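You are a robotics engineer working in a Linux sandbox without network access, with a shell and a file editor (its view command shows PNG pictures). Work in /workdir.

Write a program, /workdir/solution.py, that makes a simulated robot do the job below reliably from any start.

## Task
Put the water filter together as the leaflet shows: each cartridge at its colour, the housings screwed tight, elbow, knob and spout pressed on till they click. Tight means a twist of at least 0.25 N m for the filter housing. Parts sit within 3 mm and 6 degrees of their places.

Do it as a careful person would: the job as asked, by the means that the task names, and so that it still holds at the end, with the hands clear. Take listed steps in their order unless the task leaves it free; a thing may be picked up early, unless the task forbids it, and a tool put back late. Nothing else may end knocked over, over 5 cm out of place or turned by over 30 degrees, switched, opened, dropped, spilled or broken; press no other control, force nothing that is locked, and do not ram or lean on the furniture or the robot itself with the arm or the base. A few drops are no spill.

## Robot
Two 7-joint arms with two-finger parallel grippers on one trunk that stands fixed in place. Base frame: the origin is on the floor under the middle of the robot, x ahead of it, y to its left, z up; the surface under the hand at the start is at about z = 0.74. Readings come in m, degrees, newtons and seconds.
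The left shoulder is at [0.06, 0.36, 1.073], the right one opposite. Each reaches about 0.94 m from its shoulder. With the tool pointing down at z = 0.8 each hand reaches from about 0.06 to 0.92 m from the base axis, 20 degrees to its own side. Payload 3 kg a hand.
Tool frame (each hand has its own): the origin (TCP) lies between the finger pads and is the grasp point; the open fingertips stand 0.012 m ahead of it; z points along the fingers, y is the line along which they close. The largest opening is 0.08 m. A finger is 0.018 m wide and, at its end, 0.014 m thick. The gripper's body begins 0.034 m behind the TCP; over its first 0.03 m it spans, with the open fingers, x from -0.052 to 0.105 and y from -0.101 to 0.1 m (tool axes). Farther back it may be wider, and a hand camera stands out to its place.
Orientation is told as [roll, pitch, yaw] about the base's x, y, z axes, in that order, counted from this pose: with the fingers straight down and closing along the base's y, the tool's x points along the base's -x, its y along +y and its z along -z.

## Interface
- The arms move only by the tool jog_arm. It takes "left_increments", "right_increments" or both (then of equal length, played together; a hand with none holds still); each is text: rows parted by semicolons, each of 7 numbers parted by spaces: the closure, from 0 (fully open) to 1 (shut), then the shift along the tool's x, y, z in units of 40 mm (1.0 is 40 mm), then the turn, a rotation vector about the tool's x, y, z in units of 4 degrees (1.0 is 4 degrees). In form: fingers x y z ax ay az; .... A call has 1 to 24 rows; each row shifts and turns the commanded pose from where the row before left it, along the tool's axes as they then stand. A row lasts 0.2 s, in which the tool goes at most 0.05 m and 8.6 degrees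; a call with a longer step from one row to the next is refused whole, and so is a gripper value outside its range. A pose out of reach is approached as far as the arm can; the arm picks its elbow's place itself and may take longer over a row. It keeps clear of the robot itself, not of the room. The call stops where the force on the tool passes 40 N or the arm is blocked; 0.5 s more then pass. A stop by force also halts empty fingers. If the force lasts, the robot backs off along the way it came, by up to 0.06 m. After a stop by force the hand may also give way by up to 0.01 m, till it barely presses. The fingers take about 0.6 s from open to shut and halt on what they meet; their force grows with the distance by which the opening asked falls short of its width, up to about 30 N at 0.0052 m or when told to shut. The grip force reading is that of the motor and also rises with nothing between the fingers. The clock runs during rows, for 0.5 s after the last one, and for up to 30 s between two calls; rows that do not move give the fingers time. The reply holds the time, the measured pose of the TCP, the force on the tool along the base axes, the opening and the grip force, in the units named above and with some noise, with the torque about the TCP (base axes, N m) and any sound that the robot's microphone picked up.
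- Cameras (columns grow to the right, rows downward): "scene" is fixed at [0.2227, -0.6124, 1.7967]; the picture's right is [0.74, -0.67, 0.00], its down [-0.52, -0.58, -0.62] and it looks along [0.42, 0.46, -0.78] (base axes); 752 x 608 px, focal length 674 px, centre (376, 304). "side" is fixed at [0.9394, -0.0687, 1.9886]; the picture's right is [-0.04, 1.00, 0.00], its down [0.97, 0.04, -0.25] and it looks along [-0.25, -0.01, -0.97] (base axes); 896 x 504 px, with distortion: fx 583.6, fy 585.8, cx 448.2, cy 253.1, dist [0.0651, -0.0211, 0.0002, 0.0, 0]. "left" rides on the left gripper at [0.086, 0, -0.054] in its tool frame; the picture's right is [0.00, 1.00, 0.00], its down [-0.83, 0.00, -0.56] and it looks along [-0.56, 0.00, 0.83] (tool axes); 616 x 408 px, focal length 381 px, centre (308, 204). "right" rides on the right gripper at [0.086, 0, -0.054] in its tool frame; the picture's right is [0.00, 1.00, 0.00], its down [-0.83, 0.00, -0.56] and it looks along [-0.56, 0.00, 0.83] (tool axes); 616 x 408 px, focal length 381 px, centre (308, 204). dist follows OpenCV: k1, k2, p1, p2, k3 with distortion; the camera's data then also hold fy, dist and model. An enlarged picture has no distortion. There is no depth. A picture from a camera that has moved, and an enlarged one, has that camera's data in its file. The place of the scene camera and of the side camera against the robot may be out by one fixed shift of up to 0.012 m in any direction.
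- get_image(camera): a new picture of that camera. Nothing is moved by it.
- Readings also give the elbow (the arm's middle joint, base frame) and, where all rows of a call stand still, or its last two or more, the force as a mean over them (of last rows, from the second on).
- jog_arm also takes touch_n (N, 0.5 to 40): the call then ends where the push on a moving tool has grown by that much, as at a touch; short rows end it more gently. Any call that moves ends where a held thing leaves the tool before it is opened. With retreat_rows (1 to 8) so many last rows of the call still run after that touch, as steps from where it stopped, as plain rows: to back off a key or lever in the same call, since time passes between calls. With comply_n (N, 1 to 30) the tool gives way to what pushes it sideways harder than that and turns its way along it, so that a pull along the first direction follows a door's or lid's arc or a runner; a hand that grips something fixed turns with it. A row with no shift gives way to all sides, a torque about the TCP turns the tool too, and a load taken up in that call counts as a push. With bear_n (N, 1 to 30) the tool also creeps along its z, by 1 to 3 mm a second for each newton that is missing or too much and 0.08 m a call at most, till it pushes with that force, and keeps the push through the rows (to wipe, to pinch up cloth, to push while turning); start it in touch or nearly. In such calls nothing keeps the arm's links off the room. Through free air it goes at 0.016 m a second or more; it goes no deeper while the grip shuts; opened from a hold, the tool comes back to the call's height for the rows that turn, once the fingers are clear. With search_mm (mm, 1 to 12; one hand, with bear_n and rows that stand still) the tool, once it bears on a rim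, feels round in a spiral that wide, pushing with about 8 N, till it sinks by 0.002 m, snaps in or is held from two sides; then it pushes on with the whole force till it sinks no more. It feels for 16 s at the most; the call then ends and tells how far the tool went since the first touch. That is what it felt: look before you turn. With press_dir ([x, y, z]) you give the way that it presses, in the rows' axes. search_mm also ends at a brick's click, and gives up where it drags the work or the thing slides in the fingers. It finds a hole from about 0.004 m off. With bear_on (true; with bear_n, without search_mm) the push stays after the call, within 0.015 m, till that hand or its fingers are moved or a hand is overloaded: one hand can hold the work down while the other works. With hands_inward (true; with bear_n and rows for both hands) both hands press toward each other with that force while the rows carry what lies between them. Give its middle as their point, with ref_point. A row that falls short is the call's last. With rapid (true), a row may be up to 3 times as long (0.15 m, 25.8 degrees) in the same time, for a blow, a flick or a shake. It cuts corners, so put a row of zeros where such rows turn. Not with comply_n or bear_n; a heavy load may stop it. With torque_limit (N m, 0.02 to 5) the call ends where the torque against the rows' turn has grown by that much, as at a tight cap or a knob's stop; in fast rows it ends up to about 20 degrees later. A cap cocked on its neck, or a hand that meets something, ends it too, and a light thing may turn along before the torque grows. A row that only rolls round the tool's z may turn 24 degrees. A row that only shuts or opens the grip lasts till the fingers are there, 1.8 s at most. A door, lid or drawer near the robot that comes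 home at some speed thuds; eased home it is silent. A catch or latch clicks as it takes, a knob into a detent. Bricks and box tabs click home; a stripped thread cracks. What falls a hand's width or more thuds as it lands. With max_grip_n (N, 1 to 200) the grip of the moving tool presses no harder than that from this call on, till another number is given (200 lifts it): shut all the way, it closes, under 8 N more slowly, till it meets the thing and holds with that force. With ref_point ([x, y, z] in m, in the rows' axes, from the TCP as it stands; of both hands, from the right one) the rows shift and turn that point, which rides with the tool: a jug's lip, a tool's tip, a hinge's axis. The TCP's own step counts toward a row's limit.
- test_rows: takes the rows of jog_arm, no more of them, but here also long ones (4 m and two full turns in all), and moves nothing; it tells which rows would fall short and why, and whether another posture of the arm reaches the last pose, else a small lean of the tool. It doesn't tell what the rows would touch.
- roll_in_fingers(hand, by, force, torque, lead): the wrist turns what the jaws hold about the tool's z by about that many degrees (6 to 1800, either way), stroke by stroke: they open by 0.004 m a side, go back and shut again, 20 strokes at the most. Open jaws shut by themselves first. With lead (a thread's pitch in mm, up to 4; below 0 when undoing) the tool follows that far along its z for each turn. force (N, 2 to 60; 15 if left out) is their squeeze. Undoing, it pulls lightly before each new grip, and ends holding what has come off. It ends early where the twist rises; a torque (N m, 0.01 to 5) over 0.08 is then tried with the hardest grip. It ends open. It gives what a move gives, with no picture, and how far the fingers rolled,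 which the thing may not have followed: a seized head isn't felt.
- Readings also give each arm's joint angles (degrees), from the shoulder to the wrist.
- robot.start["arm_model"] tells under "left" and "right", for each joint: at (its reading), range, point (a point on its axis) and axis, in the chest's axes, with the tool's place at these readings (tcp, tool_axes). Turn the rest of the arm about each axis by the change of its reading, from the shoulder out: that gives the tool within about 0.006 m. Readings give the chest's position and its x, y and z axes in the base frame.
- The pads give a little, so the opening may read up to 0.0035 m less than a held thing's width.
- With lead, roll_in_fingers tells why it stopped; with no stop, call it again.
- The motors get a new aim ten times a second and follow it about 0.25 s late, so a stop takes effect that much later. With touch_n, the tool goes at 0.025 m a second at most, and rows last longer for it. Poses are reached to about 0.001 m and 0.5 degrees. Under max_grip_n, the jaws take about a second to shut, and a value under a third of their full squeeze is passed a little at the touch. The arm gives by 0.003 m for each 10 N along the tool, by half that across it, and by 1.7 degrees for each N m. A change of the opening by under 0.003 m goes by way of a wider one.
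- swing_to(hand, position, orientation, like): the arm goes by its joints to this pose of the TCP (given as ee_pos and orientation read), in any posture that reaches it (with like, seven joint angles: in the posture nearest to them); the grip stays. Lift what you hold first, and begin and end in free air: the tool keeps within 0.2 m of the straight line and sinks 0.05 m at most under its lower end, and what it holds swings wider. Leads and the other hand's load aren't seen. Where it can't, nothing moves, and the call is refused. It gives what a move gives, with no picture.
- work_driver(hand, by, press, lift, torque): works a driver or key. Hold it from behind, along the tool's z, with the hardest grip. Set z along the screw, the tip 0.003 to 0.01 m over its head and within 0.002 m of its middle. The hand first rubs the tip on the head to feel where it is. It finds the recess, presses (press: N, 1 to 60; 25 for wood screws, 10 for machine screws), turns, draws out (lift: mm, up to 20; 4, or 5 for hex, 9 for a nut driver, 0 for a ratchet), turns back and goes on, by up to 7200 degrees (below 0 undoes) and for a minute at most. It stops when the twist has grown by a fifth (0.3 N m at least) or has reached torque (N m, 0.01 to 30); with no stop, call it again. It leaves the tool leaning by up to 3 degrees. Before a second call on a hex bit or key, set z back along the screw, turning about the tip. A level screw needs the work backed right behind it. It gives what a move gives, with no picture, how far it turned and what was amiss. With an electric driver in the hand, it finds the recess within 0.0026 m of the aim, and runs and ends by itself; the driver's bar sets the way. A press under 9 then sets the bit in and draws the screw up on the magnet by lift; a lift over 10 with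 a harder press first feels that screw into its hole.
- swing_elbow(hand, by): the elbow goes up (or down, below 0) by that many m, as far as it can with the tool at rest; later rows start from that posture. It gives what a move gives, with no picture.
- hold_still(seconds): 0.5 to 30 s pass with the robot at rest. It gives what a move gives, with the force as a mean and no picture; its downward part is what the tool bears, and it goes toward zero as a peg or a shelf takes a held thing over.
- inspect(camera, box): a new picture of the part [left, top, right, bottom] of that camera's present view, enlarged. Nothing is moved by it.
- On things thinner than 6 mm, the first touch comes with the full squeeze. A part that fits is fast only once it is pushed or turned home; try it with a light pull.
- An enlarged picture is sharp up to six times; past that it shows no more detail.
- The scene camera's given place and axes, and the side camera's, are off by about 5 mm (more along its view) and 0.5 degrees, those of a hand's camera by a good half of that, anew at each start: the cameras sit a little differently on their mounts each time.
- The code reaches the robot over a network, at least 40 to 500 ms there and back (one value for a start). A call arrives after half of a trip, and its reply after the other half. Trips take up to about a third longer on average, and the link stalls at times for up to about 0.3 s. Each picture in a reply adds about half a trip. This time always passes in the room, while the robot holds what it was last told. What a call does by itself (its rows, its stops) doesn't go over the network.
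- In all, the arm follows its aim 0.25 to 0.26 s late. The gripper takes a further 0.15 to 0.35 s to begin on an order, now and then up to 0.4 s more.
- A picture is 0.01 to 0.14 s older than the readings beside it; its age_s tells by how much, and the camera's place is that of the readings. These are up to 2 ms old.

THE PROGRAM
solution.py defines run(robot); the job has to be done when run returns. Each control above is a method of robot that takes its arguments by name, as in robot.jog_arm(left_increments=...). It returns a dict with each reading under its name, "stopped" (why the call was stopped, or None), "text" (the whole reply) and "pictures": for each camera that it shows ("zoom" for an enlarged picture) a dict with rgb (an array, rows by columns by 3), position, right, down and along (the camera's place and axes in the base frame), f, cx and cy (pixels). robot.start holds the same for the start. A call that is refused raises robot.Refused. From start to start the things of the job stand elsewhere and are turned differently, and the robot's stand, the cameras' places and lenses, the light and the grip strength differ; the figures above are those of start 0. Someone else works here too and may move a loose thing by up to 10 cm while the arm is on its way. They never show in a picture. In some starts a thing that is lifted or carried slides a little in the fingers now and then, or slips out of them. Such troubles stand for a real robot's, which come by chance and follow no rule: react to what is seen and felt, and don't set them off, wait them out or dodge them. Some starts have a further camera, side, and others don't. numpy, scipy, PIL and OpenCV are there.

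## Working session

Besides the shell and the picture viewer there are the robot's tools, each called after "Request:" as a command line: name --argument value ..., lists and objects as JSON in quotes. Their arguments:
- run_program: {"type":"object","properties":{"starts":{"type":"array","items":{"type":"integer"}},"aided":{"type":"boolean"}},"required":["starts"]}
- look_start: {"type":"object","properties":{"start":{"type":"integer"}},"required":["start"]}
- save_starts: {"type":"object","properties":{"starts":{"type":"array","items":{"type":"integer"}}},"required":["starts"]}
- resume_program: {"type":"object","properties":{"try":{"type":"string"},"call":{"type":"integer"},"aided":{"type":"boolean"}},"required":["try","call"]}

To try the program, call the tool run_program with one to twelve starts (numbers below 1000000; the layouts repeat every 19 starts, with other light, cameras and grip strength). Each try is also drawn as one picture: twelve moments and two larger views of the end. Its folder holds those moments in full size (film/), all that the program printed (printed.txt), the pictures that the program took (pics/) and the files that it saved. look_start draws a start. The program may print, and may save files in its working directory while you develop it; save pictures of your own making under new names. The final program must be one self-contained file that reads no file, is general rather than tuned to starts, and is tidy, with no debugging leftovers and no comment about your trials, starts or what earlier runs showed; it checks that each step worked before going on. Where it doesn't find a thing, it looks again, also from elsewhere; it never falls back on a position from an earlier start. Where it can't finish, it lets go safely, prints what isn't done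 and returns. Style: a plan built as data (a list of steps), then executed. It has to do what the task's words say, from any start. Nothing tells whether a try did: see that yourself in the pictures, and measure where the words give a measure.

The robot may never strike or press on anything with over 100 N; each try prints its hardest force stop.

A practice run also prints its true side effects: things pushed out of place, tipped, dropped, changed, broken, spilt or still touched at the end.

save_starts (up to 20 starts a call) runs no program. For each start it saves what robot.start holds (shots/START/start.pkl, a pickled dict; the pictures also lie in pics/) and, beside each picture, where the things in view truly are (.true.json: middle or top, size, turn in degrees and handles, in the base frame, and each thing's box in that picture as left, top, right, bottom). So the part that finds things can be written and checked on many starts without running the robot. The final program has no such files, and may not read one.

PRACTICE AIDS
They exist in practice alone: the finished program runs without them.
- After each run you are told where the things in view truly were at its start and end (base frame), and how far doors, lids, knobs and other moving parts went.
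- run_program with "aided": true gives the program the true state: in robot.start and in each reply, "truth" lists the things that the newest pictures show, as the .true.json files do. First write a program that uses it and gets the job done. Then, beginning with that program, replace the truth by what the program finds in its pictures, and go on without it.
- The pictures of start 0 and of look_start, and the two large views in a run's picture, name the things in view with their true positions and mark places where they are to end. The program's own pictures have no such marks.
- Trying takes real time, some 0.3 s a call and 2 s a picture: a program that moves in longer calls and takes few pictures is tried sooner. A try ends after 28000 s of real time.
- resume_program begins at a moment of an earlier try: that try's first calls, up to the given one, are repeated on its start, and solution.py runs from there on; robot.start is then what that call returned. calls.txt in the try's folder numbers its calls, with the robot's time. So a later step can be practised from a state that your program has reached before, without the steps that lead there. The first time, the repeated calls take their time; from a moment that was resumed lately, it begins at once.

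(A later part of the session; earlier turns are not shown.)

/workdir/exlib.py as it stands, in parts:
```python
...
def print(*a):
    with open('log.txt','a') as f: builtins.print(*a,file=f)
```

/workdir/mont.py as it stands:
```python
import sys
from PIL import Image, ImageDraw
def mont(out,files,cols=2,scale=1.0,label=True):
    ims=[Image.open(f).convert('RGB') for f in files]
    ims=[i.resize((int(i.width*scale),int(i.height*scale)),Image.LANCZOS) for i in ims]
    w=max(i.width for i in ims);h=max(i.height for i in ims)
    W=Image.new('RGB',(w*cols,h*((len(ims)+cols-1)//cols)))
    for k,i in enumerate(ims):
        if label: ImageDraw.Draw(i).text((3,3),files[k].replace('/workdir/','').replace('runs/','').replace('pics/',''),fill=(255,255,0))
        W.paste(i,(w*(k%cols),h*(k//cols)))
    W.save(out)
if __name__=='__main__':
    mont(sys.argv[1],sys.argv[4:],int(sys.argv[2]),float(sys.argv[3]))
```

```bash
cd /workdir; d=$(ls -d runs/* | tail -1); ls $d/pics | grep png | tr '\n' ' '; cat $d/log.txt | cut -c1-200
```

```text
000_left.png 000_right.png 000_scene.png 000_side.png 024_left.png 025_zoom.png 026_zoom.png 030_left.png 031_zoom.png 032_zoom.png 036_left.png 037_zoom.png 038_zoom.png 042_left.png 043_zoom.png 044_zoom.png 048_left.png 049_zoom.png 050_zoom.png 054_left.png 055_zoom.png 056_zoom.png 057_zoom.png 058_zoom.png 062_left.png 063_zoom.png 064_zoom.png 065_zoom.png 066_zoom.png 071_right.png 072_zoom.png 073_zoom.png 074_zoom.png 075_zoom.png 077_zoom.png 078_zoom.png 081_right.png 083_zoom.png 084_zoom.png 085_zoom.png 086_zoom.png 087_zoom.png 088_zoom.png 092_right.png 093_zoom.png 094_zoom.png 095_zoom.png 096_zoom.png 097_zoom.png 098_zoom.png 103_zoom.png 104_zoom.png 108_zoom.png 109_zoom.png 114_zoom.png 115_zoom.png move right [ 0.45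 -0.45  1.1 ] err [-0.2  0.9  0.3] [ 0.2 -0.1  0. ] F [0.8, 0.2, 0.5] w 0.0799 t 1.9 real 1.8 None []
move left [0.6 0.1 1. ] err [0.5 1.  0. ] [0.1 0.  0.1] F [-0.2, 0.2, -0.1] w 0.0798 t 3.0 real 1.1 None []
  still [0.6006, 0.1008, 1.0] [0.0, 0.0, 0.0] 3.9
  still [0.6006, 0.1008, 1.0] [0.0, 0.0, 0.0] 4.8
  still [0.6006, 0.1008, 1.0] [0.0, 0.0, 0.0] 6.5
[0.0005, 0, 0] [0.6006, 0.1008, 1.0] [0.0, 0.0, 0.0] 7.5
[0.0005, 0, 0] [0.601, 0.0998, 1.0002] [0.0, 0.0, 0.0] 8.4
[0.0005, 0, 0] [0.601, 0.0998, 1.0001] [0.0, 0.0, 0.0] 9.3
[-0.0005, 0, 0] [0.601, 0.0998, 1.0001] [0.0, 0.0, 0.0] 10.2
[-0.0005, 0, 0] [0.601, 0.0998, 1.0001] [0.0, 0.0, 0.0] 11.1
[-0.0005, 0, 0] [0.6006, 0.1008, 0.9999] [0.0, 0.0, 0.0] 12.1
[0, 0.001, 0] [0.5999, 0.1017, 0.9999] [0.0, 0.0, 0.0] 13.0
[0, 0.001, 0] [0.5994, 0.1027, 1.0001] [0.0, 0.0, 0.0] 14.0
[0, -0.001, 0] [0.5999, 0.1017, 0.9997] [0.0, 0.0, 0.0] 14.9
[0, -0.001, 0] [0.5996, 0.1002, 1.0001] [0.0, 0.0, 0.0] 15.9
[0, 0, 0.001] [0.5994, 0.1005, 1.0012] [0.0, 0.0, 0.0] 16.8
[0, 0, 0.001] [0.5995, 0.1005, 1.0023] [0.0, 0.0, 0.0] 17.8
[0, 0, -0.002] [0.5993, 0.1005, 1.0001] [0.0, 0.0, 0.0] 18.7
move left [ 0.6966 -0.022   0.99  ] err [-2.3  3.   0.6] [-0.1  -0.39  0.13] F [0.6, -0.5, -2.8] w 0.0798 t 20.7 real 1.8 None []
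move left [ 0.5501 -0.022   0.9091] err [-0.4 -0.4  0. ] [-0.17  0.05 -0.4 ] F [-0.1, 0.4, -0.8] w 0.0798 t 25.6 real 2.8 None []
move left [0.6582 0.0531 0.9682] err [ 0.7 -0.   0.9] [ 0.18 -0.    0.01] F [0.5, 0.3, 0.5] w 0.0798 t 30.0 real 2.5 None []
move left [ 0.6417 -0.0541  0.9745] err [-1.6  0.4 -0.9] [0.1  0.03 0.04] F [0.0, 0.1, -0.2] w 0.0798 t 35.0 real 2.6 None []
move left [0.717  0.0518 0.9566] err [0.  1.1 1.1] [-0.4  0.1 -0.1] F [0.4, 0.1, 0.5] w 0.0798 t 41.3 real 2.7 None []
{'sealing ring': array([0.797, 0.218, 0.76 ]), 'sediment cartridge': array([0.911, 0.276, 0.787]), 'carbon cartridge': array([0.626, 0.474, 0.787]), 'mineral cartridge': array([0.759, 0.479, 0.787]), 
move left [0.691  0.3    1.0187] err [-0.2 -0.3  0.6] [0.19 0.01 0.04] F [-0.2, 0.4, -0.1] w 0.0798 t 46.8 real 2.7 None []
move left [0.5206 0.3    0.9145] err [-0.3 -1.6  0.8] [-0.09 -0.22 -0.25] F [0.3, -0.3, -0.3] w 0.0798 t 52.6 real 2.5 None []
move left [0.45 0.45 1.1 ] err [-1.2  2.1 -0.2] [-0.3  0.1  0. ] F [-0.9, -0.2, 1.2] w 0.0798 t 58.4 real 2.5 None []
move right [ 0.6766 -0.33    1.0666] err [1.2 0.7 0.5] [-0.29  0.01 -0.21] F [-1.0, 0.3, 1.2] w 0.0799 t 60.5 real 1.9 None []
move right [ 0.6539 -0.1341  0.9832] err [ 0.3 -1.1  0.9] [ 0.24 -0.14 -0.06] F [-0.1, -0.1, -1.1] w 0.0799 t 67.1 real 2.5 None []
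move right [ 0.5011 -0.3957  0.9584] err [-1.2  1.3  1.2] [-0.01  0.03  0.1 ] F [-0.2, 0.4, -0.8] w 0.0799 t 73.9 real 2.5 None []
move right [ 0.45 -0.55  1.1 ] err [ 0.8 -0.9  0.7] [0.2 0.1 0.2] F [-0.3, -0.2, -0.8] w 0.0799 t 79.7 real 1.7 None []
move left [0.55 0.   1.05] err [ 0.6 -1.2  1. ] [ 0.  -0.1  0.2] F [0.6, 0.2, -0.5] w 0.0798 t 83.0 real 3.0 None []
move left [0.55 0.   1.05] err [ 1.5  0.5 -1.7] [-0.2  0.1 -0. ] F [-0.3, 0.3, -0.1] w 0.0798 t 88.4 real 3.0 None []
move left [0.55 0.   1.05] err [ 0.7 -0.5  1.1] [ 0.2 -0.1  0.1] F [-0.9, 0.2, -0.2] w 0.0798 t 95.7 real 4.8 None []
```

```bash
cd /workdir; d=runs/004_start12; python3 mont.py view/m.png 3 1 $d/pics/0{25,31,32,37,55,56,63,65,66}*.png;  python3 mont.py view/m2.png 4 0.8 $d/pics/0{72,73,74,75,77,78,83,84,85,86,87,88,93,94,96,98}*.png; python3 mont.py view/m3.png 3 0.8 $d/pics/1*.png
```

```text
(no output)
```

View /workdir/view/m.png

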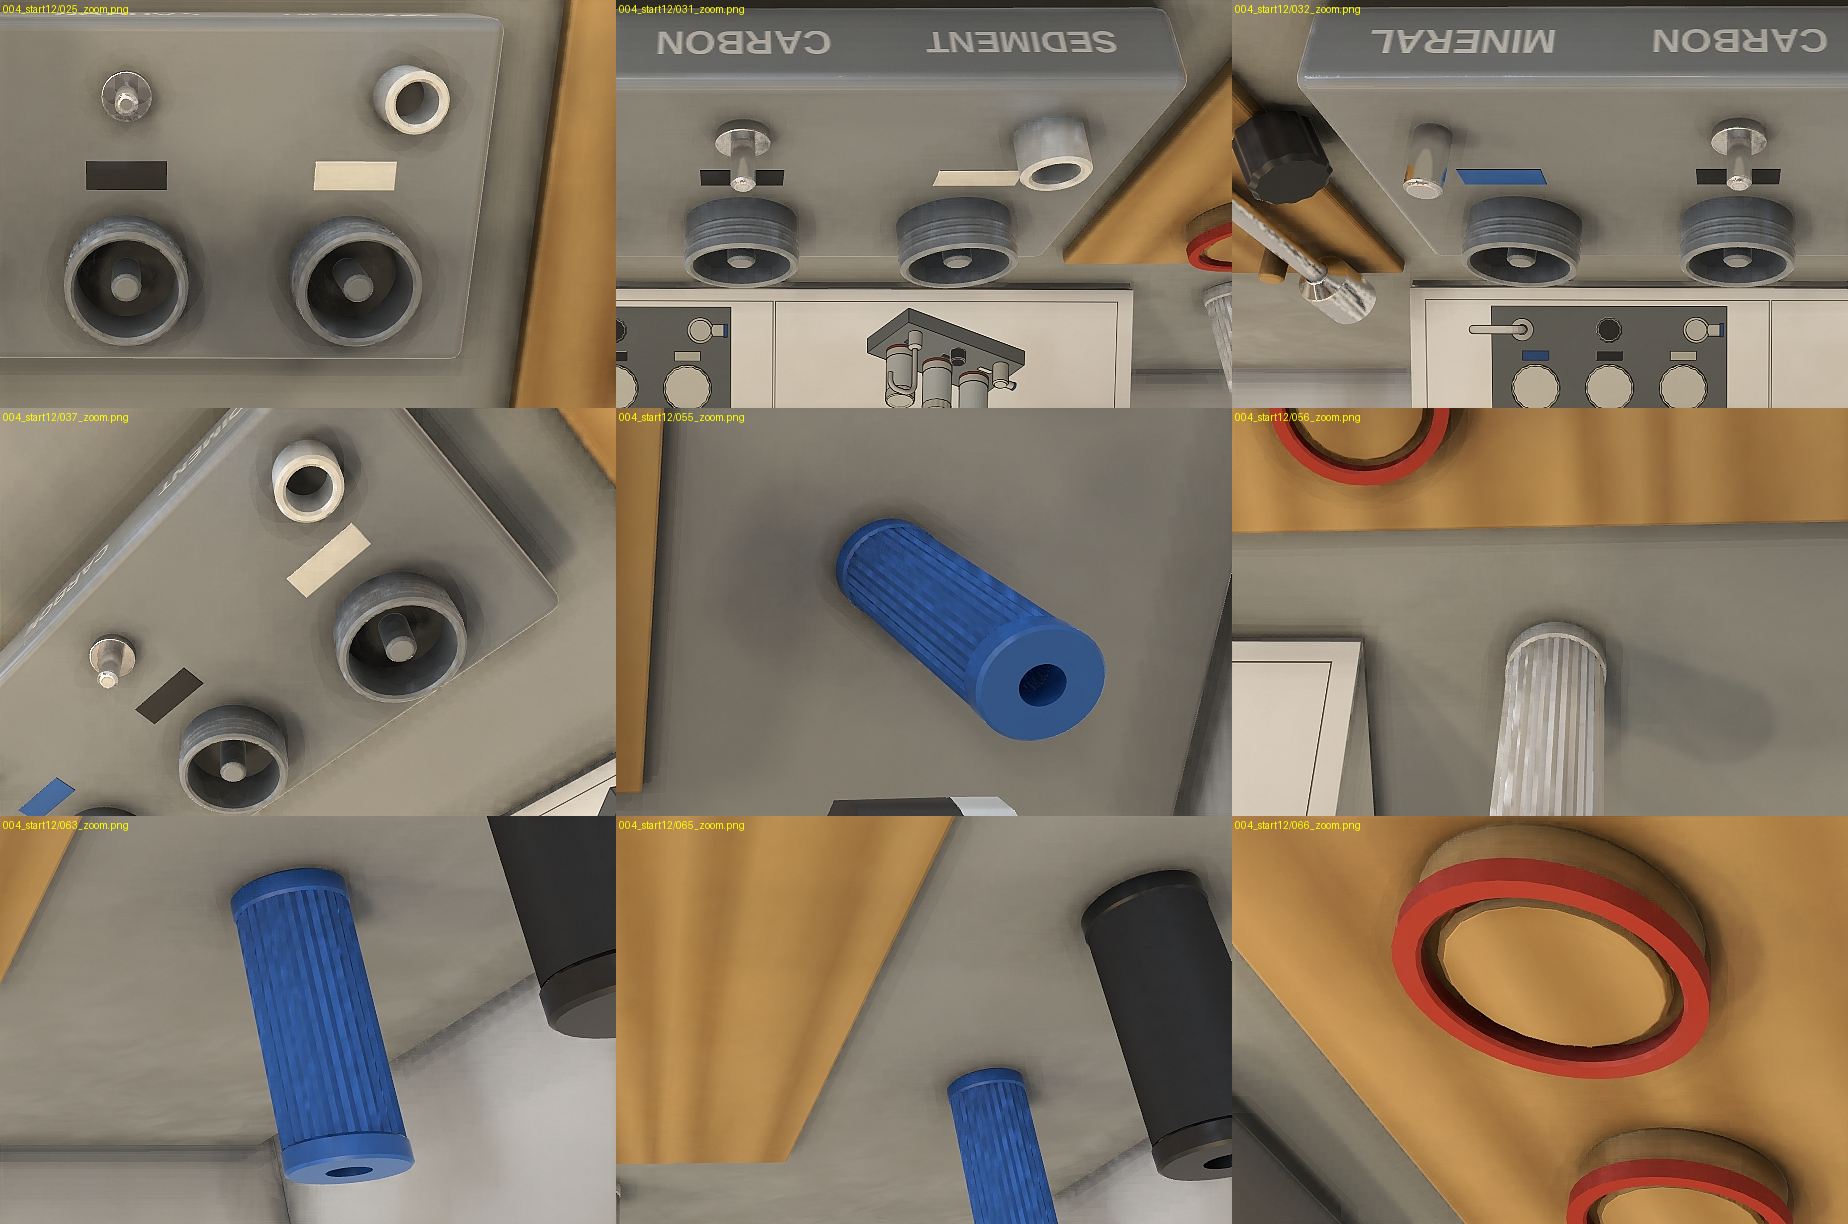

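View /workdir/view/m2.png

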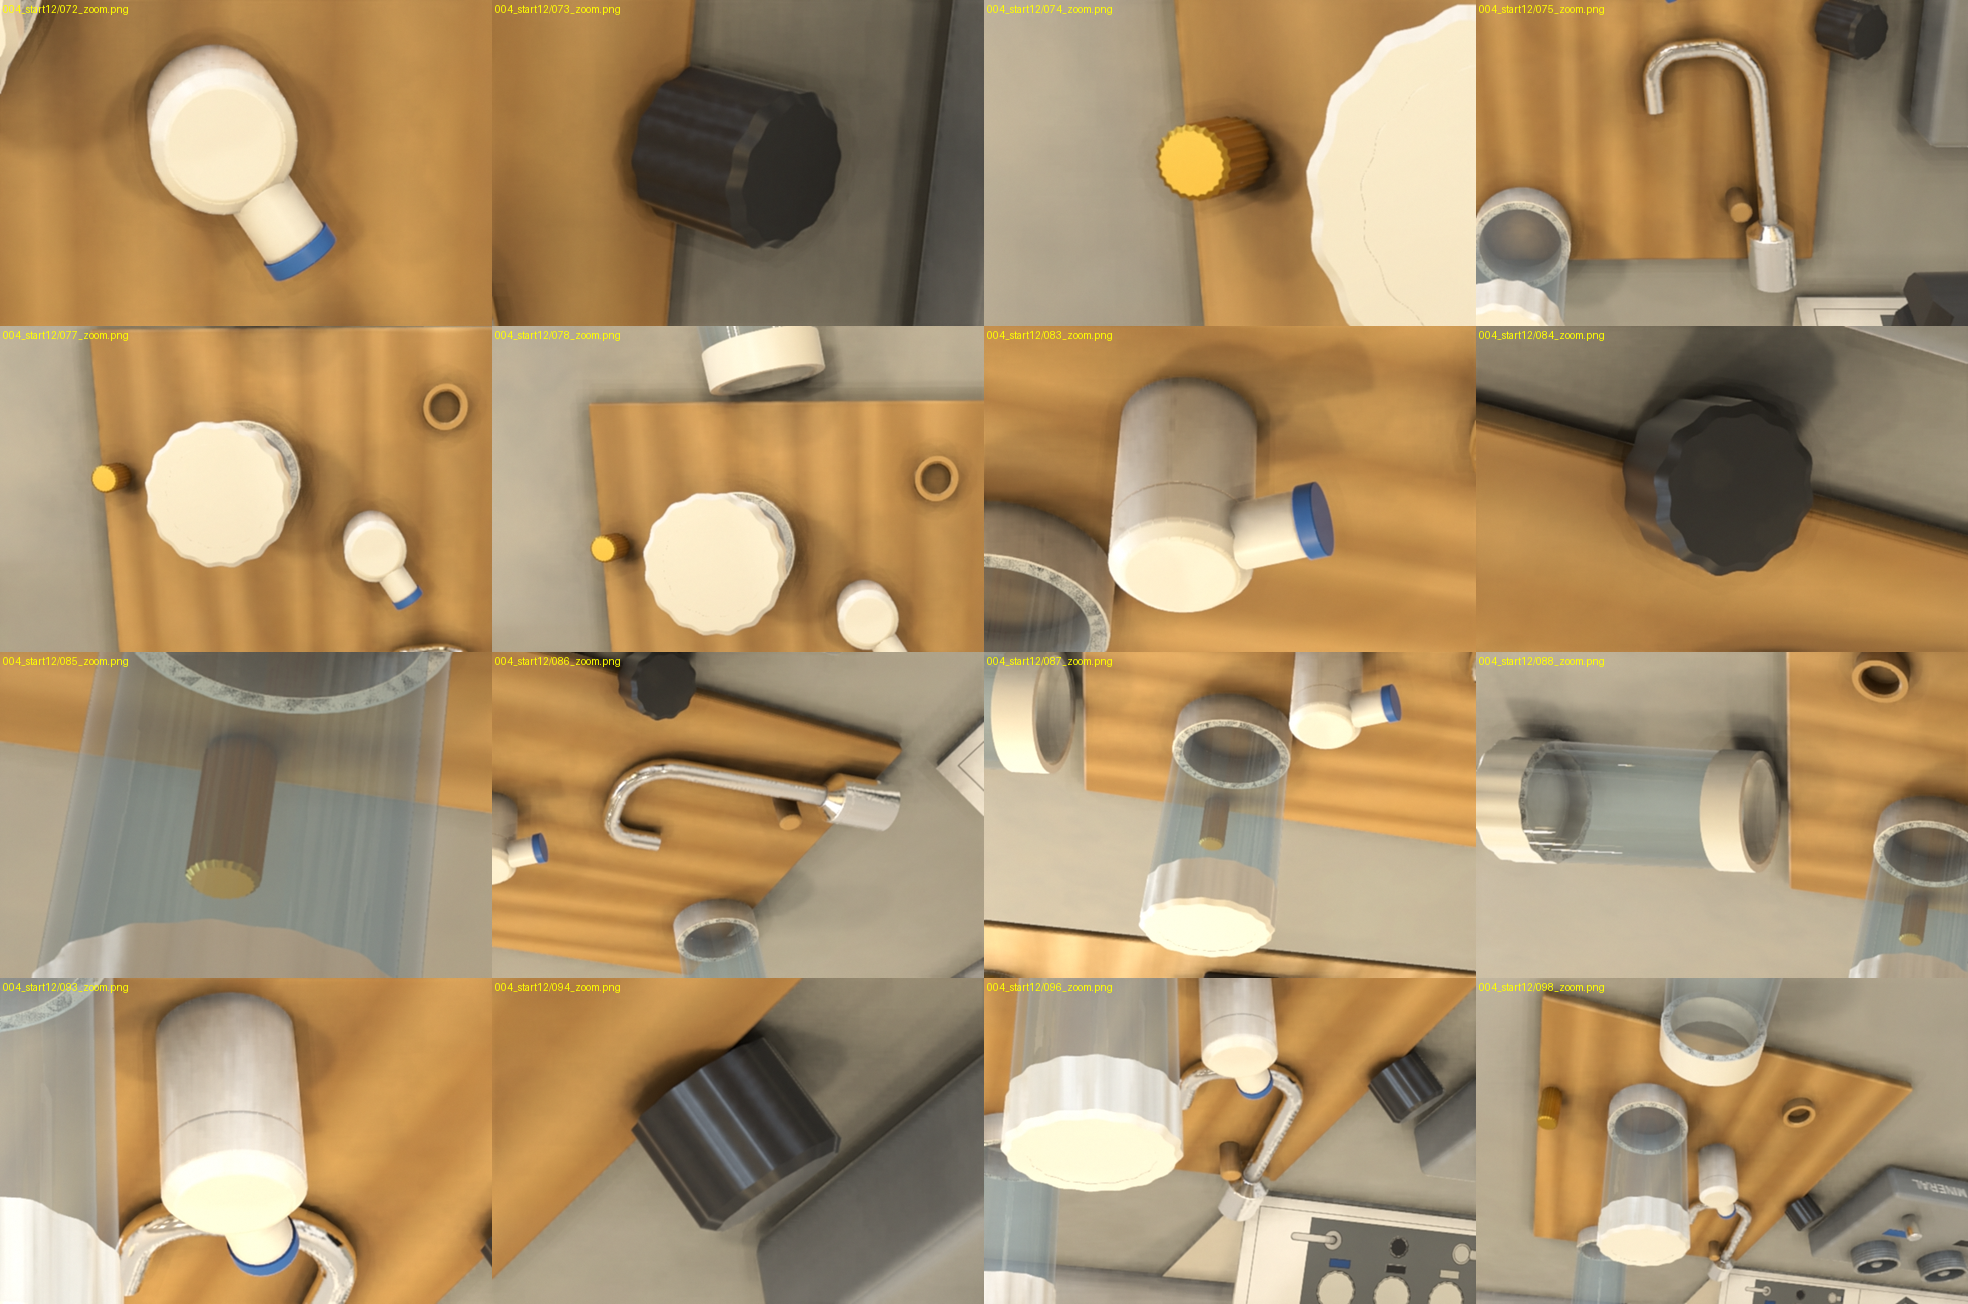

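View /workdir/view/m3.png

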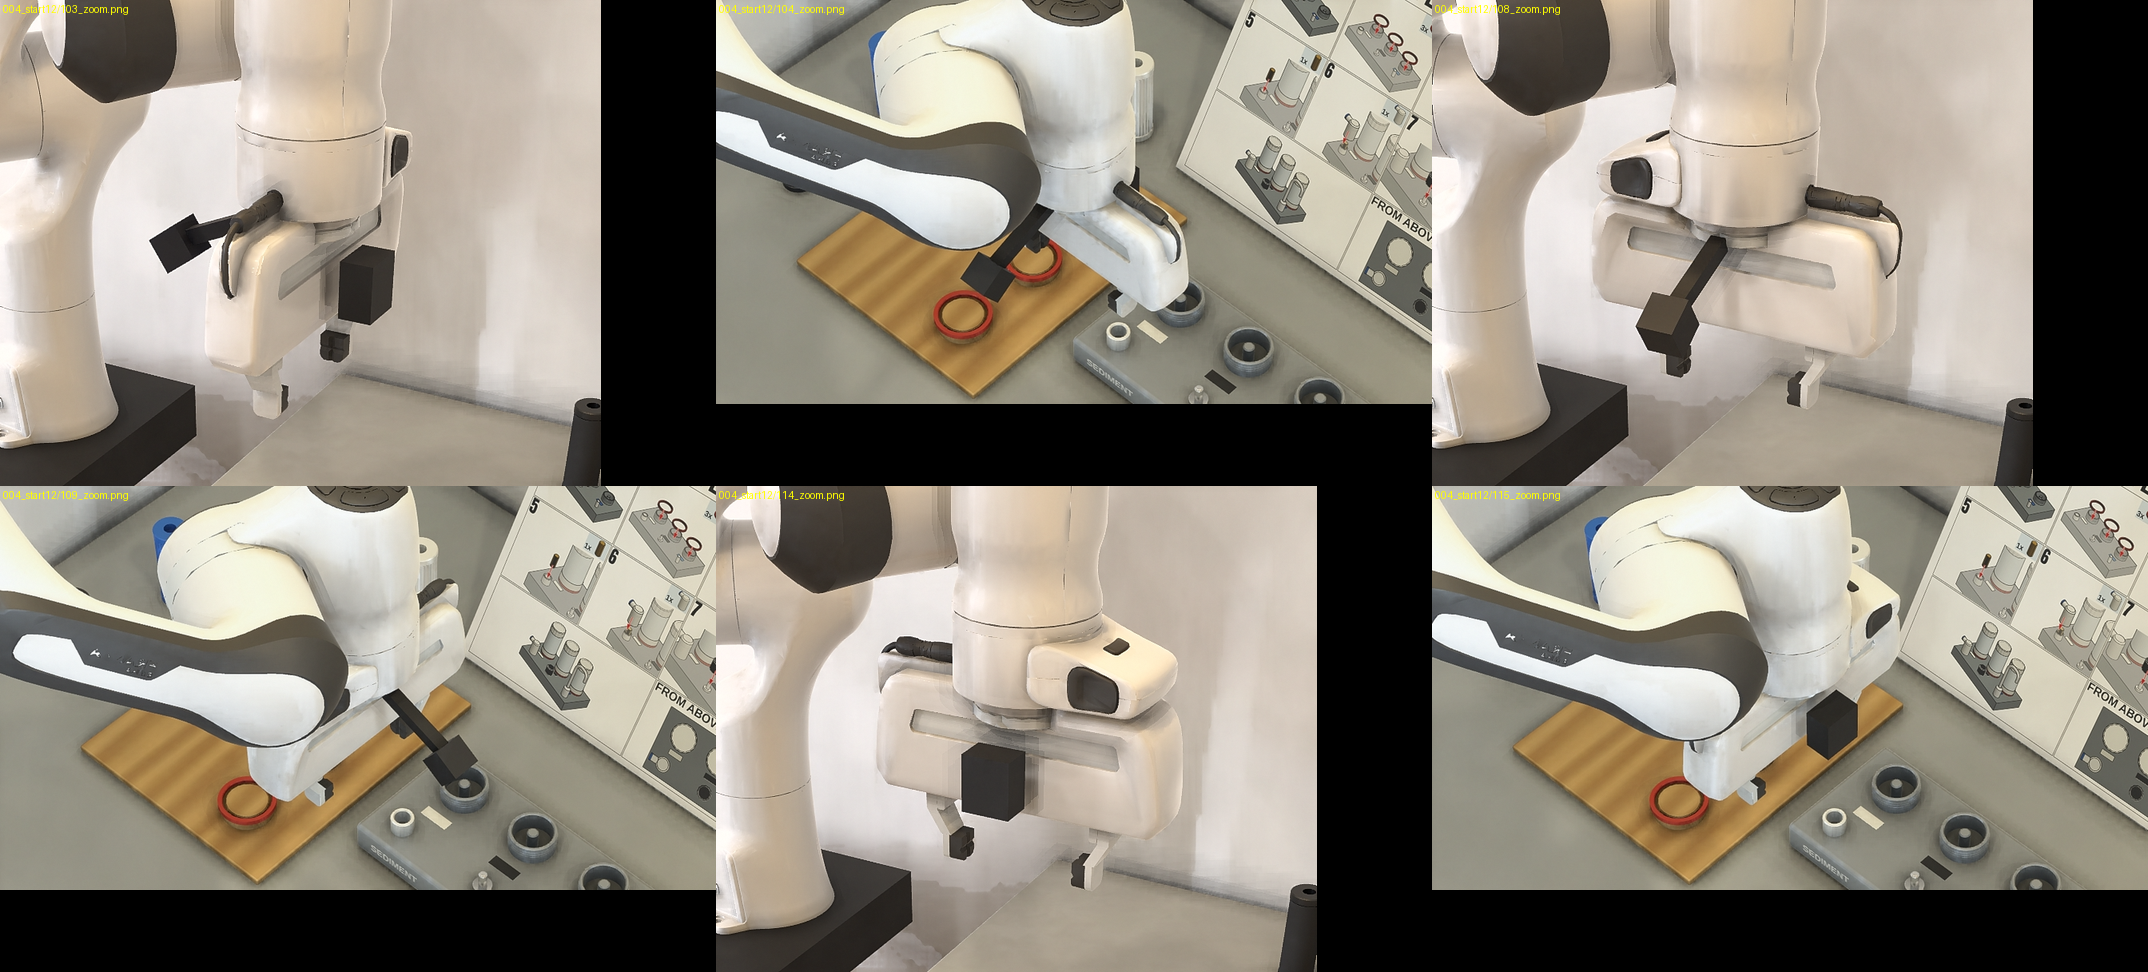

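```bash
mkdir -p /workdir/dev; cd /workdir/dev; cat > meas.py <<'E'
import pickle,numpy as np,cv2
from scipy.spatial.transform import Rotation as Rot
from scipy.optimize import least_squares
from scipy.ndimage import map_coordinates
L=pickle.load(open('/workdir/runs/004_start12/log.pkl','rb'))
def unit(v): v=np.asarray(v,float); return v/np.linalg.norm(v,axis=-1,keepdims=True)
def cam(p,c=np.zeros(6)):
    R=np.stack([p['right'],p['down'],p['along']],1); U,_,V=np.linalg.svd(R); R=U@V
    return p['position']+R@c[:3]*1e-3, R@Rot.from_rotvec(np.radians(c[3:6])).as_matrix()
def proj(p,C,X):
    q=(X-C[0])@C[1]; return q[...,:2]/q[...,2:]*p['f']+[p['cx']+OFF,p['cy']+OFF]
OFF=-.5
def basis(a):
    u=unit(np.cross(a,[.3,.5,.81])); return u,np.cross(a,u)
def points(E,eye,n=40):
    P=[];T=[]
    for e in E:
        if e[0]=='c':
            _,c,a,r=e;u,v=basis(np.array(a,float));t=np.linspace(0,2*np.pi,n,endpoint=False)[:,None]
            P.append(c+r*(np.cos(t)*u+np.sin(t)*v));T.append(-np.sin(t)*u+np.cos(t)*v)
        elif e[0]=='l':
            _,a,b=e;t=np.linspace(.12,.88,n//4)[:,None];P.append(a+t*(b-a));T.append(np.tile(unit(b-a),(n//4,1)))
        else:
            _,a,b,r=e;ax=unit(b-a);w=eye-a;w=w-ax*(w@ax);d=np.linalg.norm(w);w/=d;s=np.cross(ax,w);t=np.linspace(.12,.88,n//4)[:,None]
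            for sg in(1,-1): P.append(a+t*(b-a)+r*(w*r/d+sg*s*np.sqrt(1-(r/d)**2)));T.append(np.tile(ax,(n//4,1)))
    return np.vstack(P),np.vstack(T)
def hidden(P,eye,S,eps=.3):
    h=np.zeros(len(P),bool)
    for a,b,r in S:
        ax=unit(b-a);Ln=np.linalg.norm(b-a);o=P-a;d=eye-P;oz=o@ax;dz=d@ax+1e-12;op=o-oz[:,None]*ax;dp=d-dz[:,None]*ax
        A=(dp*dp).sum(1);B=(op*dp).sum(1);D=B*B-A*((op*op).sum(1)-(r-eps*1e-3)**2);s=np.sqrt(np.maximum(D,0))
        t0=(eps*1e-3-oz)/dz;t1=(Ln-eps*1e-3-oz)/dz
        h|=(D>0)&(np.maximum(np.maximum((-B-s)/A,np.minimum(t0,t1)),0)<np.minimum((-B+s)/A,np.maximum(t0,t1)))
    return h
def search(p,uv,nn,rad):
    if 'sm' not in p: p['sm']=cv2.GaussianBlur(p['rgb'].astype('f4'),(0,0),1.0)
    k=np.arange(-int(rad*2+3),int(rad*2+3)+1)*1.; tt=nn[:,::-1]*[1,-1]
    pr=0
    for o in(-1.5,0,1.5):
        xy=(uv[:,None]+k[None,:,None]*nn[:,None]+o*tt[:,None]).astype('f4'); pr=pr+cv2.remap(p['sm'],xy[...,0],xy[...,1],cv2.INTER_LINEAR)/3
    g=np.linalg.norm(pr[:,2:]-pr[:,:-2],axis=2);k=k[1:-1]
    pk=np.zeros_like(g);pk[:,1:-1]=g[:,1:-1]*(g[:,1:-1]>=g[:,2:])*(g[:,1:-1]>=g[:,:-2])
    i=np.clip(np.argmax(np.minimum(pk,60)*np.exp(-.5*(k/rad)**2),1),1,len(k)-2);j=np.arange(len(uv))
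    a,b,c=g[j,i-1],g[j,i],g[j,i+1]
    return k[i]+np.clip(.5*(a-c)/np.minimum(a-2*b+c,-1e-6),-1,1),pk[j,i]
def fit(model,q0,free,views,cal,rads=(4,3,2,1.5,1,.7,.5,.4),fitcal=False,draw=None,prior=.02):
    q=dict(q0);cal=np.array(cal,float)
    for rad in rads:
        obs=[]
        E,S=model(q)
        for p in views:
            C=cam(p,cal);P,T=points(E,C[0]);uv=proj(p,C,P);t=unit(proj(p,C,P+T*1e-5)-uv);nn=t[:,::-1]*[1,-1];H,W=p['rgb'].shape[:2]
            ok=~hidden(P,C[0],S)&(uv>6).all(1)&(uv<[W-6,H-6]).all(1)
            if ok.sum()==0: continue
            sc=p['f']/np.median((P-C[0])@C[1][:,2])*1e-3
            d,g=search(p,uv[ok],nn[ok],max(rad*sc,1))
            obs.append((p,ok,uv[ok]+d[:,None]*nn[ok],nn[ok],np.clip((g-4)/20,0,1)**.5,sc))
        def res(x):
            qq=dict(q);qq.update(zip(free,x));c=x[len(free):] if fitcal else cal;E,_=model(qq);out=[]
            for p,ok,tg,nn,w,sc in obs:
                C=cam(p,c);out.append(((proj(p,C,points(E,C[0])[0][ok])-tg)*nn).sum(1)*w/sc)
            return np.concatenate(out+[prior*(x-x0)])
        x0=np.r_[[q[k] for k in free],cal if fitcal else []]
        s=least_squares(res,x0,loss='cauchy',f_scale=rad*.4,max_nfev=6)
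        q.update(zip(free,s.x));cal=s.x[len(free):] if fitcal else cal
    print({k:round(float(q[k]),2) for k in free},'cal',np.round(cal,2),'med',np.median(np.abs(s.fun)).round(3))
    if draw:
        ims=[]
        for p,ok,tg,nn,w,sc in obs:
            C=cam(p,cal);im=p['rgb'].copy();P=points(model(q)[0],C[0],120)[0]
            for u in proj(p,C,P[~hidden(P,C[0],model(q)[1])]): cv2.circle(im,(int(u[0]*8),int(u[1]*8)),6,(0,255,0),-1,shift=3)
            ims.append(im)
        draw.extend(ims)
    return q,cal
def sheet(ims,name,cols=3,s=1):
    ims=[i for i in ims if i is not None]
    ims=[cv2.resize(i,(int(616*s),int(408*s)),interpolation=cv2.INTER_AREA) for i in ims]
    while len(ims)%cols: ims.append(ims[0]*0)
    cv2.imwrite('/workdir/view/'+name,np.vstack([np.hstack(ims[i:i+cols]) for i in range(0,len(ims),cols)])[...,::-1])
class Bd:
    def __init__(s,q):
        s.R=Rot.from_euler('ZYZ',[q.get('yaw',0),q.get('tilt',0),q.get('spin',0)],degrees=True).as_matrix()@Rot.from_rotvec(np.radians([q.get('rx',0),q.get('ry',0),0])).as_matrix();s.t=np.array([q['x'],q['y'],q['z']]);s.E=[];s.S=[]
    def w(s,p): return (s.R@np.array(p,float)+s.t)*1e-3
    def circ(s,c,r,a=(0,0,1)): s.E.append(('c',s.w(c),s.R@np.array(a,float),r*1e-3))
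    def limb(s,a,b,r): s.E.append(('s',s.w(a),s.w(b),r*1e-3))
    def solid(s,a,b,r): s.S.append((s.w(a),s.w(b),r*1e-3))
    def cyl(s,a,b,r): s.limb(a,b,r);s.solid(a,b,r)
    def line(s,a,b): s.E.append(('l',s.w(a),s.w(b)))
    def out(s): return s.E,s.S
def base(q):
    b=Bd(q);h=q['h']
    for k in(-1,0,1):
        y=k*q['pitch'];x=q['lx'];w=q['lw'];d=q['ld'];c=[(x-d,y-w,h),(x+d,y-w,h),(x+d,y+w,h),(x-d,y+w,h)]
        for i in range(4): b.line(c[i],c[i-1])
        x=q['nx'];b.circ((x,y,q['nh']),q['nri']);b.circ((x,y,q['nh']),q['nro']);b.solid((x,y,h),(x,y,q['nh']),q['nro']);b.circ((x,y,q['sh']),q['sr']);b.limb((x,y,h),(x,y,q['nh']),q['nR'])
    x,y=q['px'],q['py'];b.circ((x,y,q['ph']),q['pri']);b.cyl((x,y,h),(x,y,q['ph']),q['pro']);b.circ((x,y,q['ph']-.5),q['pro']);b.circ((x,y,h),q['pro'])
    x,y=q['kx'],q['ky'];b.cyl((x,y,q['kd']),(x,y,q['kh']-1),q['kr']);b.circ((x,y,q['kh']),q['kr']-1);b.circ((x,y,q['kd']),q['kR']);b.circ((x,y,h),q['kR']);b.solid((x,y,h),(x,y,q['kd']),q['kR'])
    x,y=q['tx'],q['ty'];b.cyl((x,y,h),(x,y,q['th']-1),q['tr']);b.circ((x,y,q['th']),q['tr']-1);b.circ((x,y,h),q['tr'])
    return b.out()
QB=dict(x=717,y=-22,z=740,yaw=0,h=30,pitch=86,lx=-10,lw=15,ld=6,nx=27,nh=50,nri=20,nro=22.5,nR=23,sh=52,sr=4.5,px=-40,py=100,ph=48,pri=7.3,pro=11,kx=-40,ky=0,kd=33,kh=52,kr=4,kR=9,tx=-40,ty=-100,th=52,tr=6)
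if __name__=='__main__':
    V=[p for p in L[:15] if p['box'] is not None];D=[None]
    q,c=fit(base,QB,['x','y','z','nx','nh','px','ph','kx','tx','pitch'],V,np.zeros(6),fitcal=True,rads=(5,4,3,2,1.5))
    q,c=fit(base,q,[k for k in QB if k not in('h','lx')],V,c,fitcal=True,draw=D,rads=(2,1.5,1,.7,.5,.4))
    pickle.dump((q,c),open('base.pkl','wb'))
    sheet(D[:7],'m.png')
E
time python3 meas.py
```

```text
{'x': 717.47, 'y': -21.85, 'z': 743.92, 'nx': 27.37, 'nh': 49.54, 'px': -40.52, 'ph': 45.51, 'kx': -40.33, 'tx': -40.12, 'pitch': 85.2} cal [-3.18 -0.12 -1.53 -0.01  0.06 -0.13] med 0.395
{'x': 717.16, 'y': -21.93, 'z': 744.23, 'yaw': 0.15, 'pitch': 85.35, 'lw': 15.15, 'ld': 5.6, 'nx': 28.1, 'nh': 48.87, 'nri': 19.21, 'nro': 22.53, 'nR': 22.86, 'sh': 47.88, 'sr': 4.56, 'px': -40.18, 'py': 100.41, 'ph': 45.11, 'pri': 7.45, 'pro': 11.0, 'kx': -40.22, 'ky': -0.08, 'kd': 33.64, 'kh': 49.73, 'kr': 4.02, 'kR': 9.14, 'tx': -40.14, 'ty': -100.53, 'th': 51.72, 'tr': 6.02} cal [-3.22  0.81 -1.94  0.19  0.06 -0.25] med 0.087
real	0m40.313s
user	0m44.919s
sys	0m0.348s
```

View /workdir/view/m.png

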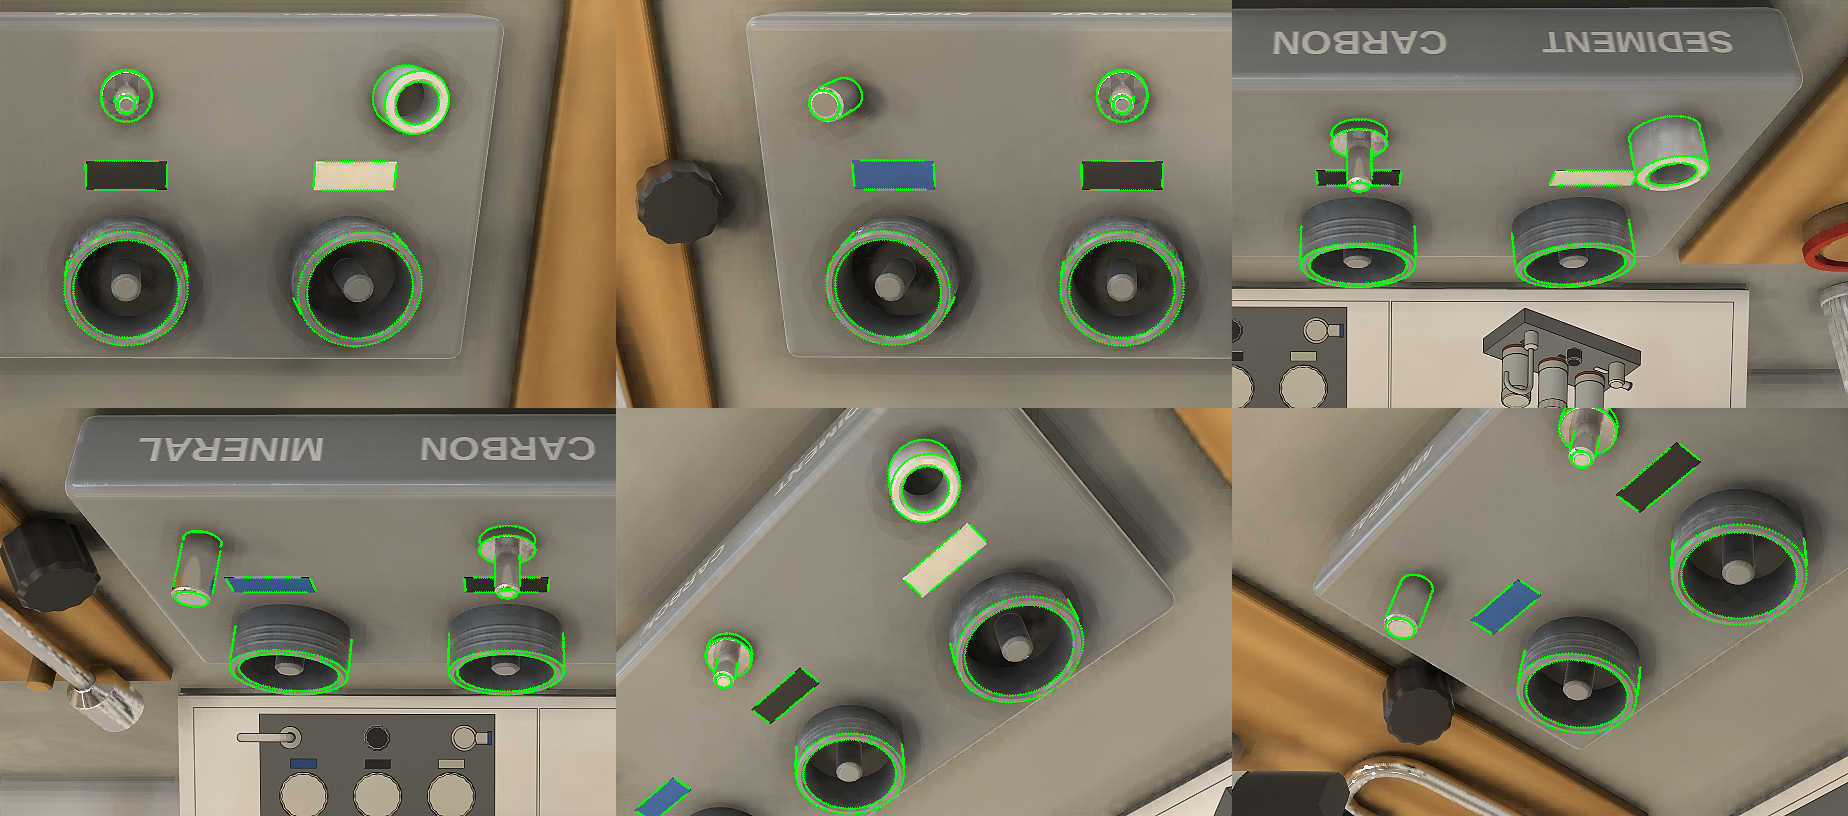

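```bash
cd /workdir/dev; cat > meas2.py <<'E'
from meas import *
QB.update(h=34.1,pitch=85,lw=15,ld=5.5,nx=28,nh=53,nri=19.15,nro=22.45,nR=22.75,sh=52,ph=49,pri=7.4,kd=37.5,kh=54,th=56)
V=[p for p in L[:15] if p['box'] is not None]
q,cl=fit(base,QB,['x','y','z','yaw'],V,[-3.2,.8,-1.9,.19,.06,-.25],fitcal=True,rads=(1,.7,.5,.4,.4),prior=0)
q,cl=fit(base,q,['x','y','z','yaw','nh','nx','ph','px','kh','th','nri','nro','nR','pri'],V,cl,fitcal=True,rads=(.4,.4),prior=0)
R=[p for p in L if p['cam']=='right']
q2,cr=fit(base,QB,[],[p for p in R],np.zeros(6),fitcal=True,rads=(6,5,4,3,2,1.5,1,.7,.5),prior=.3)
pickle.dump((cl,cr),open('cal.pkl','wb'))
E
time python3 meas2.py; cat > meas3.py <<'E'
from meas import *
cl,cr=pickle.load(open('cal.pkl','rb'))
LV=[p for p in L[15:] if p['cam']=='left' and p['box'] is not None];RV=[p for p in L if p['cam']=='right' and p['box'] is not None]
D=[None]
def cart(q):
    b=Bd(q);H=q['H'];r=q['r'];c=q['c']
    b.cyl((0,0,0),(0,0,c),r);b.cyl((0,0,H-c),(0,0,H),r);b.cyl((0,0,c),(0,0,H-c),q['rb'])
    b.circ((0,0,.5),r);b.circ((0,0,H-.5),r);b.circ((0,0,H),q['ri']);b.circ((0,0,H-c),r);b.circ((0,0,c),r)
    return b.out()
fit(cart,dict(x=759,y=479,z=740,H=95,r=18,c=6,rb=17.3,ri=6),['x','y','z','H','r','c','rb','ri'],[LV[0],LV[4]],cl,draw=D,rads=(2,1.5,1,.7,.5))
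def ring(q):
    b=Bd(q);b.cyl((0,0,0),(0,0,q['H']),q['r']);b.circ((0,0,0),q['r']);b.circ((0,0,q['H']),q['r']);b.circ((0,0,q['H']),q['ri']);return b.out()
fit(ring,dict(x=607,y=215,z=758,H=5,r=28,ri=23.5),['x','y','z','H','r','ri'],[LV[3],LV[7]],cl,draw=D,rads=(2,1.5,1,.7,.5))
def elbow(q):
    b=Bd(q);H=q['H'];r=q['r'];z=q['zn'];n=q['n']
    b.cyl((0,0,0),(0,0,H-q['ch']),r);b.circ((0,0,0),r);b.circ((0,0,H-q['ch']),r);b.circ((0,0,H),q['rt'])
    b.cyl((r,0,z),(n-q['nb'],0,z),q['rn']);b.cyl((n-q['nb'],0,z),(n,0,z),q['rB']);b.circ((n,0,z),q['rB'],(1,0,0));b.circ((n-q['nb'],0,z),q['rB'],(1,0,0))
    return b.out()
fit(elbow,dict(x=672.5,y=-307.5,z=748,yaw=35,H=43,r=15,ch=3,rt=12,zn=34,n=31,nb=4,rn=6.5,rB=7.3),['x','y','z','yaw','H','r','ch','rt','zn','n','nb','rn','rB'],RV[0::6],cr,draw=D,rads=(3,2,1.5,1,.7,.5),fitcal=True,prior=.3)
def spout(q):
    b=Bd(q);r=q['r'];R=q['R'];Z=q['Z'];W=q['W']
    b.cyl((0,0,0),(0,0,q['hs']),q['rs']);b.circ((0,0,0),q['rs']);b.circ((0,0,q['hs']),q['rs']);b.circ((0,0,q['hc']),r)
    a=np.radians([0,30,60,90]);P=[(0,0,q['hc']),(0,0,60),(0,0,90)]+[(R-R*np.cos(t),0,Z-R+R*np.sin(t)) for t in a]+[(W-R+R*np.sin(t),0,Z-R+R*np.cos(t)) for t in a]+[(W,0,q['ze'])]
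    for u,v in zip(P,P[1:]): b.cyl(u,v,r)
    b.circ(P[-1],r)
    return b.out()
fit(spout,dict(x=876,y=-232,z=753,yaw=-173,tilt=86,spin=90,r=5,R=22,Z=142,W=56,ze=105,hs=28,rs=13,hc=35),['x','y','z','yaw','tilt','spin','r','R','Z','W','ze','hs','rs','hc'],RV[3::6],cr,draw=D,rads=(8,6,5,4,3,2,1.5,1,.7))
def hous(q):
    b=Bd(q);H=q['H'];r=q['r'];c=q['c'];d=q['d']
    b.cyl((0,0,0),(0,0,c),r);b.cyl((0,0,H-d),(0,0,H),q['rc']);b.limb((0,0,c),(0,0,H-d),q['rg'])
    b.circ((0,0,0),r);b.circ((0,0,c),r);b.circ((0,0,c),q['ri']);b.circ((0,0,H-1),q['rc']);b.circ((0,0,H-d),q['rc'])
    return b.out()
fit(hous,dict(x=639,y=-373,z=748,H=108,r=27,c=18,d=20,rc=27.5,rg=26,ri=23),['x','y','z','H','r','c','d','rc','rg','ri'],RV[4::6]+RV[17:18],cr,draw=D,rads=(4,3,2,1.5,1,.7))
sheet(D[1:],'m.png',4,.8)
E
time python3 meas3.py
```

```text
{'x': 717.15, 'y': -21.96, 'z': 740.04, 'yaw': 0.2} cal [-3.12  0.8  -0.7   0.19  0.04 -0.3 ] med 0.111
{'x': 717.14, 'y': -21.97, 'z': 740.21, 'yaw': 0.17, 'nh': 52.8, 'nx': 27.99, 'ph': 49.07, 'px': -39.96, 'kh': 53.66, 'th': 55.71, 'nri': 19.13, 'nro': 22.43, 'nR': 22.76, 'pri': 7.41} cal [-3.16  0.84 -0.62  0.2   0.05 -0.26] med 0.099
{} cal [ 1.05 -3.41  4.9  -0.38  0.13  0.29] med 0.463
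{'x': 759.14, 'y': 479.45, 'z': 739.67, 'H': 95.11, 'r': 17.61, 'c': 6.93, 'rb': 17.15, 'ri': 6.32} cal [-3.16  0.84 -0.62  0.2   0.05 -0.26] med 0.116
{'x': 607.76, 'y': 214.05, 'z': 758.25, 'H': 4.25, 'r': 28.05, 'ri': 23.37} cal [-3.16  0.84 -0.62  0.2   0.05 -0.26] med 0.179
{'x': 672.9, 'y': -307.53, 'z': 749.83, 'yaw': 33.97, 'H': 39.66, 'r': 14.92, 'ch': -0.01, 'rt': 14.95, 'zn': 35.41, 'n': 30.68, 'nb': 3.99, 'rn': 6.96, 'rB': 7.57} cal [ 4.4   3.47  5.72  0.42 -0.47  0.55] med 0.076
{'x': 869.43, 'y': -231.08, 'z': 767.43, 'yaw': -170.71, 'tilt': 95.63, 'spin': 92.01, 'r': 0.13, 'R': 15.8, 'Z': 136.71, 'W': 47.79, 'ze': 110.03, 'hs': 28.54, 'rs': 9.2, 'hc': 34.19} cal [ 1.05 -3.41  4.9  -0.38  0.13  0.29] med 0.407
{'x': 639.58, 'y': -372.3, 'z': 747.25, 'H': 106.38, 'r': 28.04, 'c': 15.73, 'd': 18.89, 'rc': 27.63, 'rg': 27.26, 'ri': 23.0} cal [ 1.05 -3.41  4.9  -0.38  0.13  0.29] med 0.204
real	0m15.812s
user	0m18.594s
sys	0m0.156s

real	0m9.471s
user	0m13.968s
sys	0m0.201s
```

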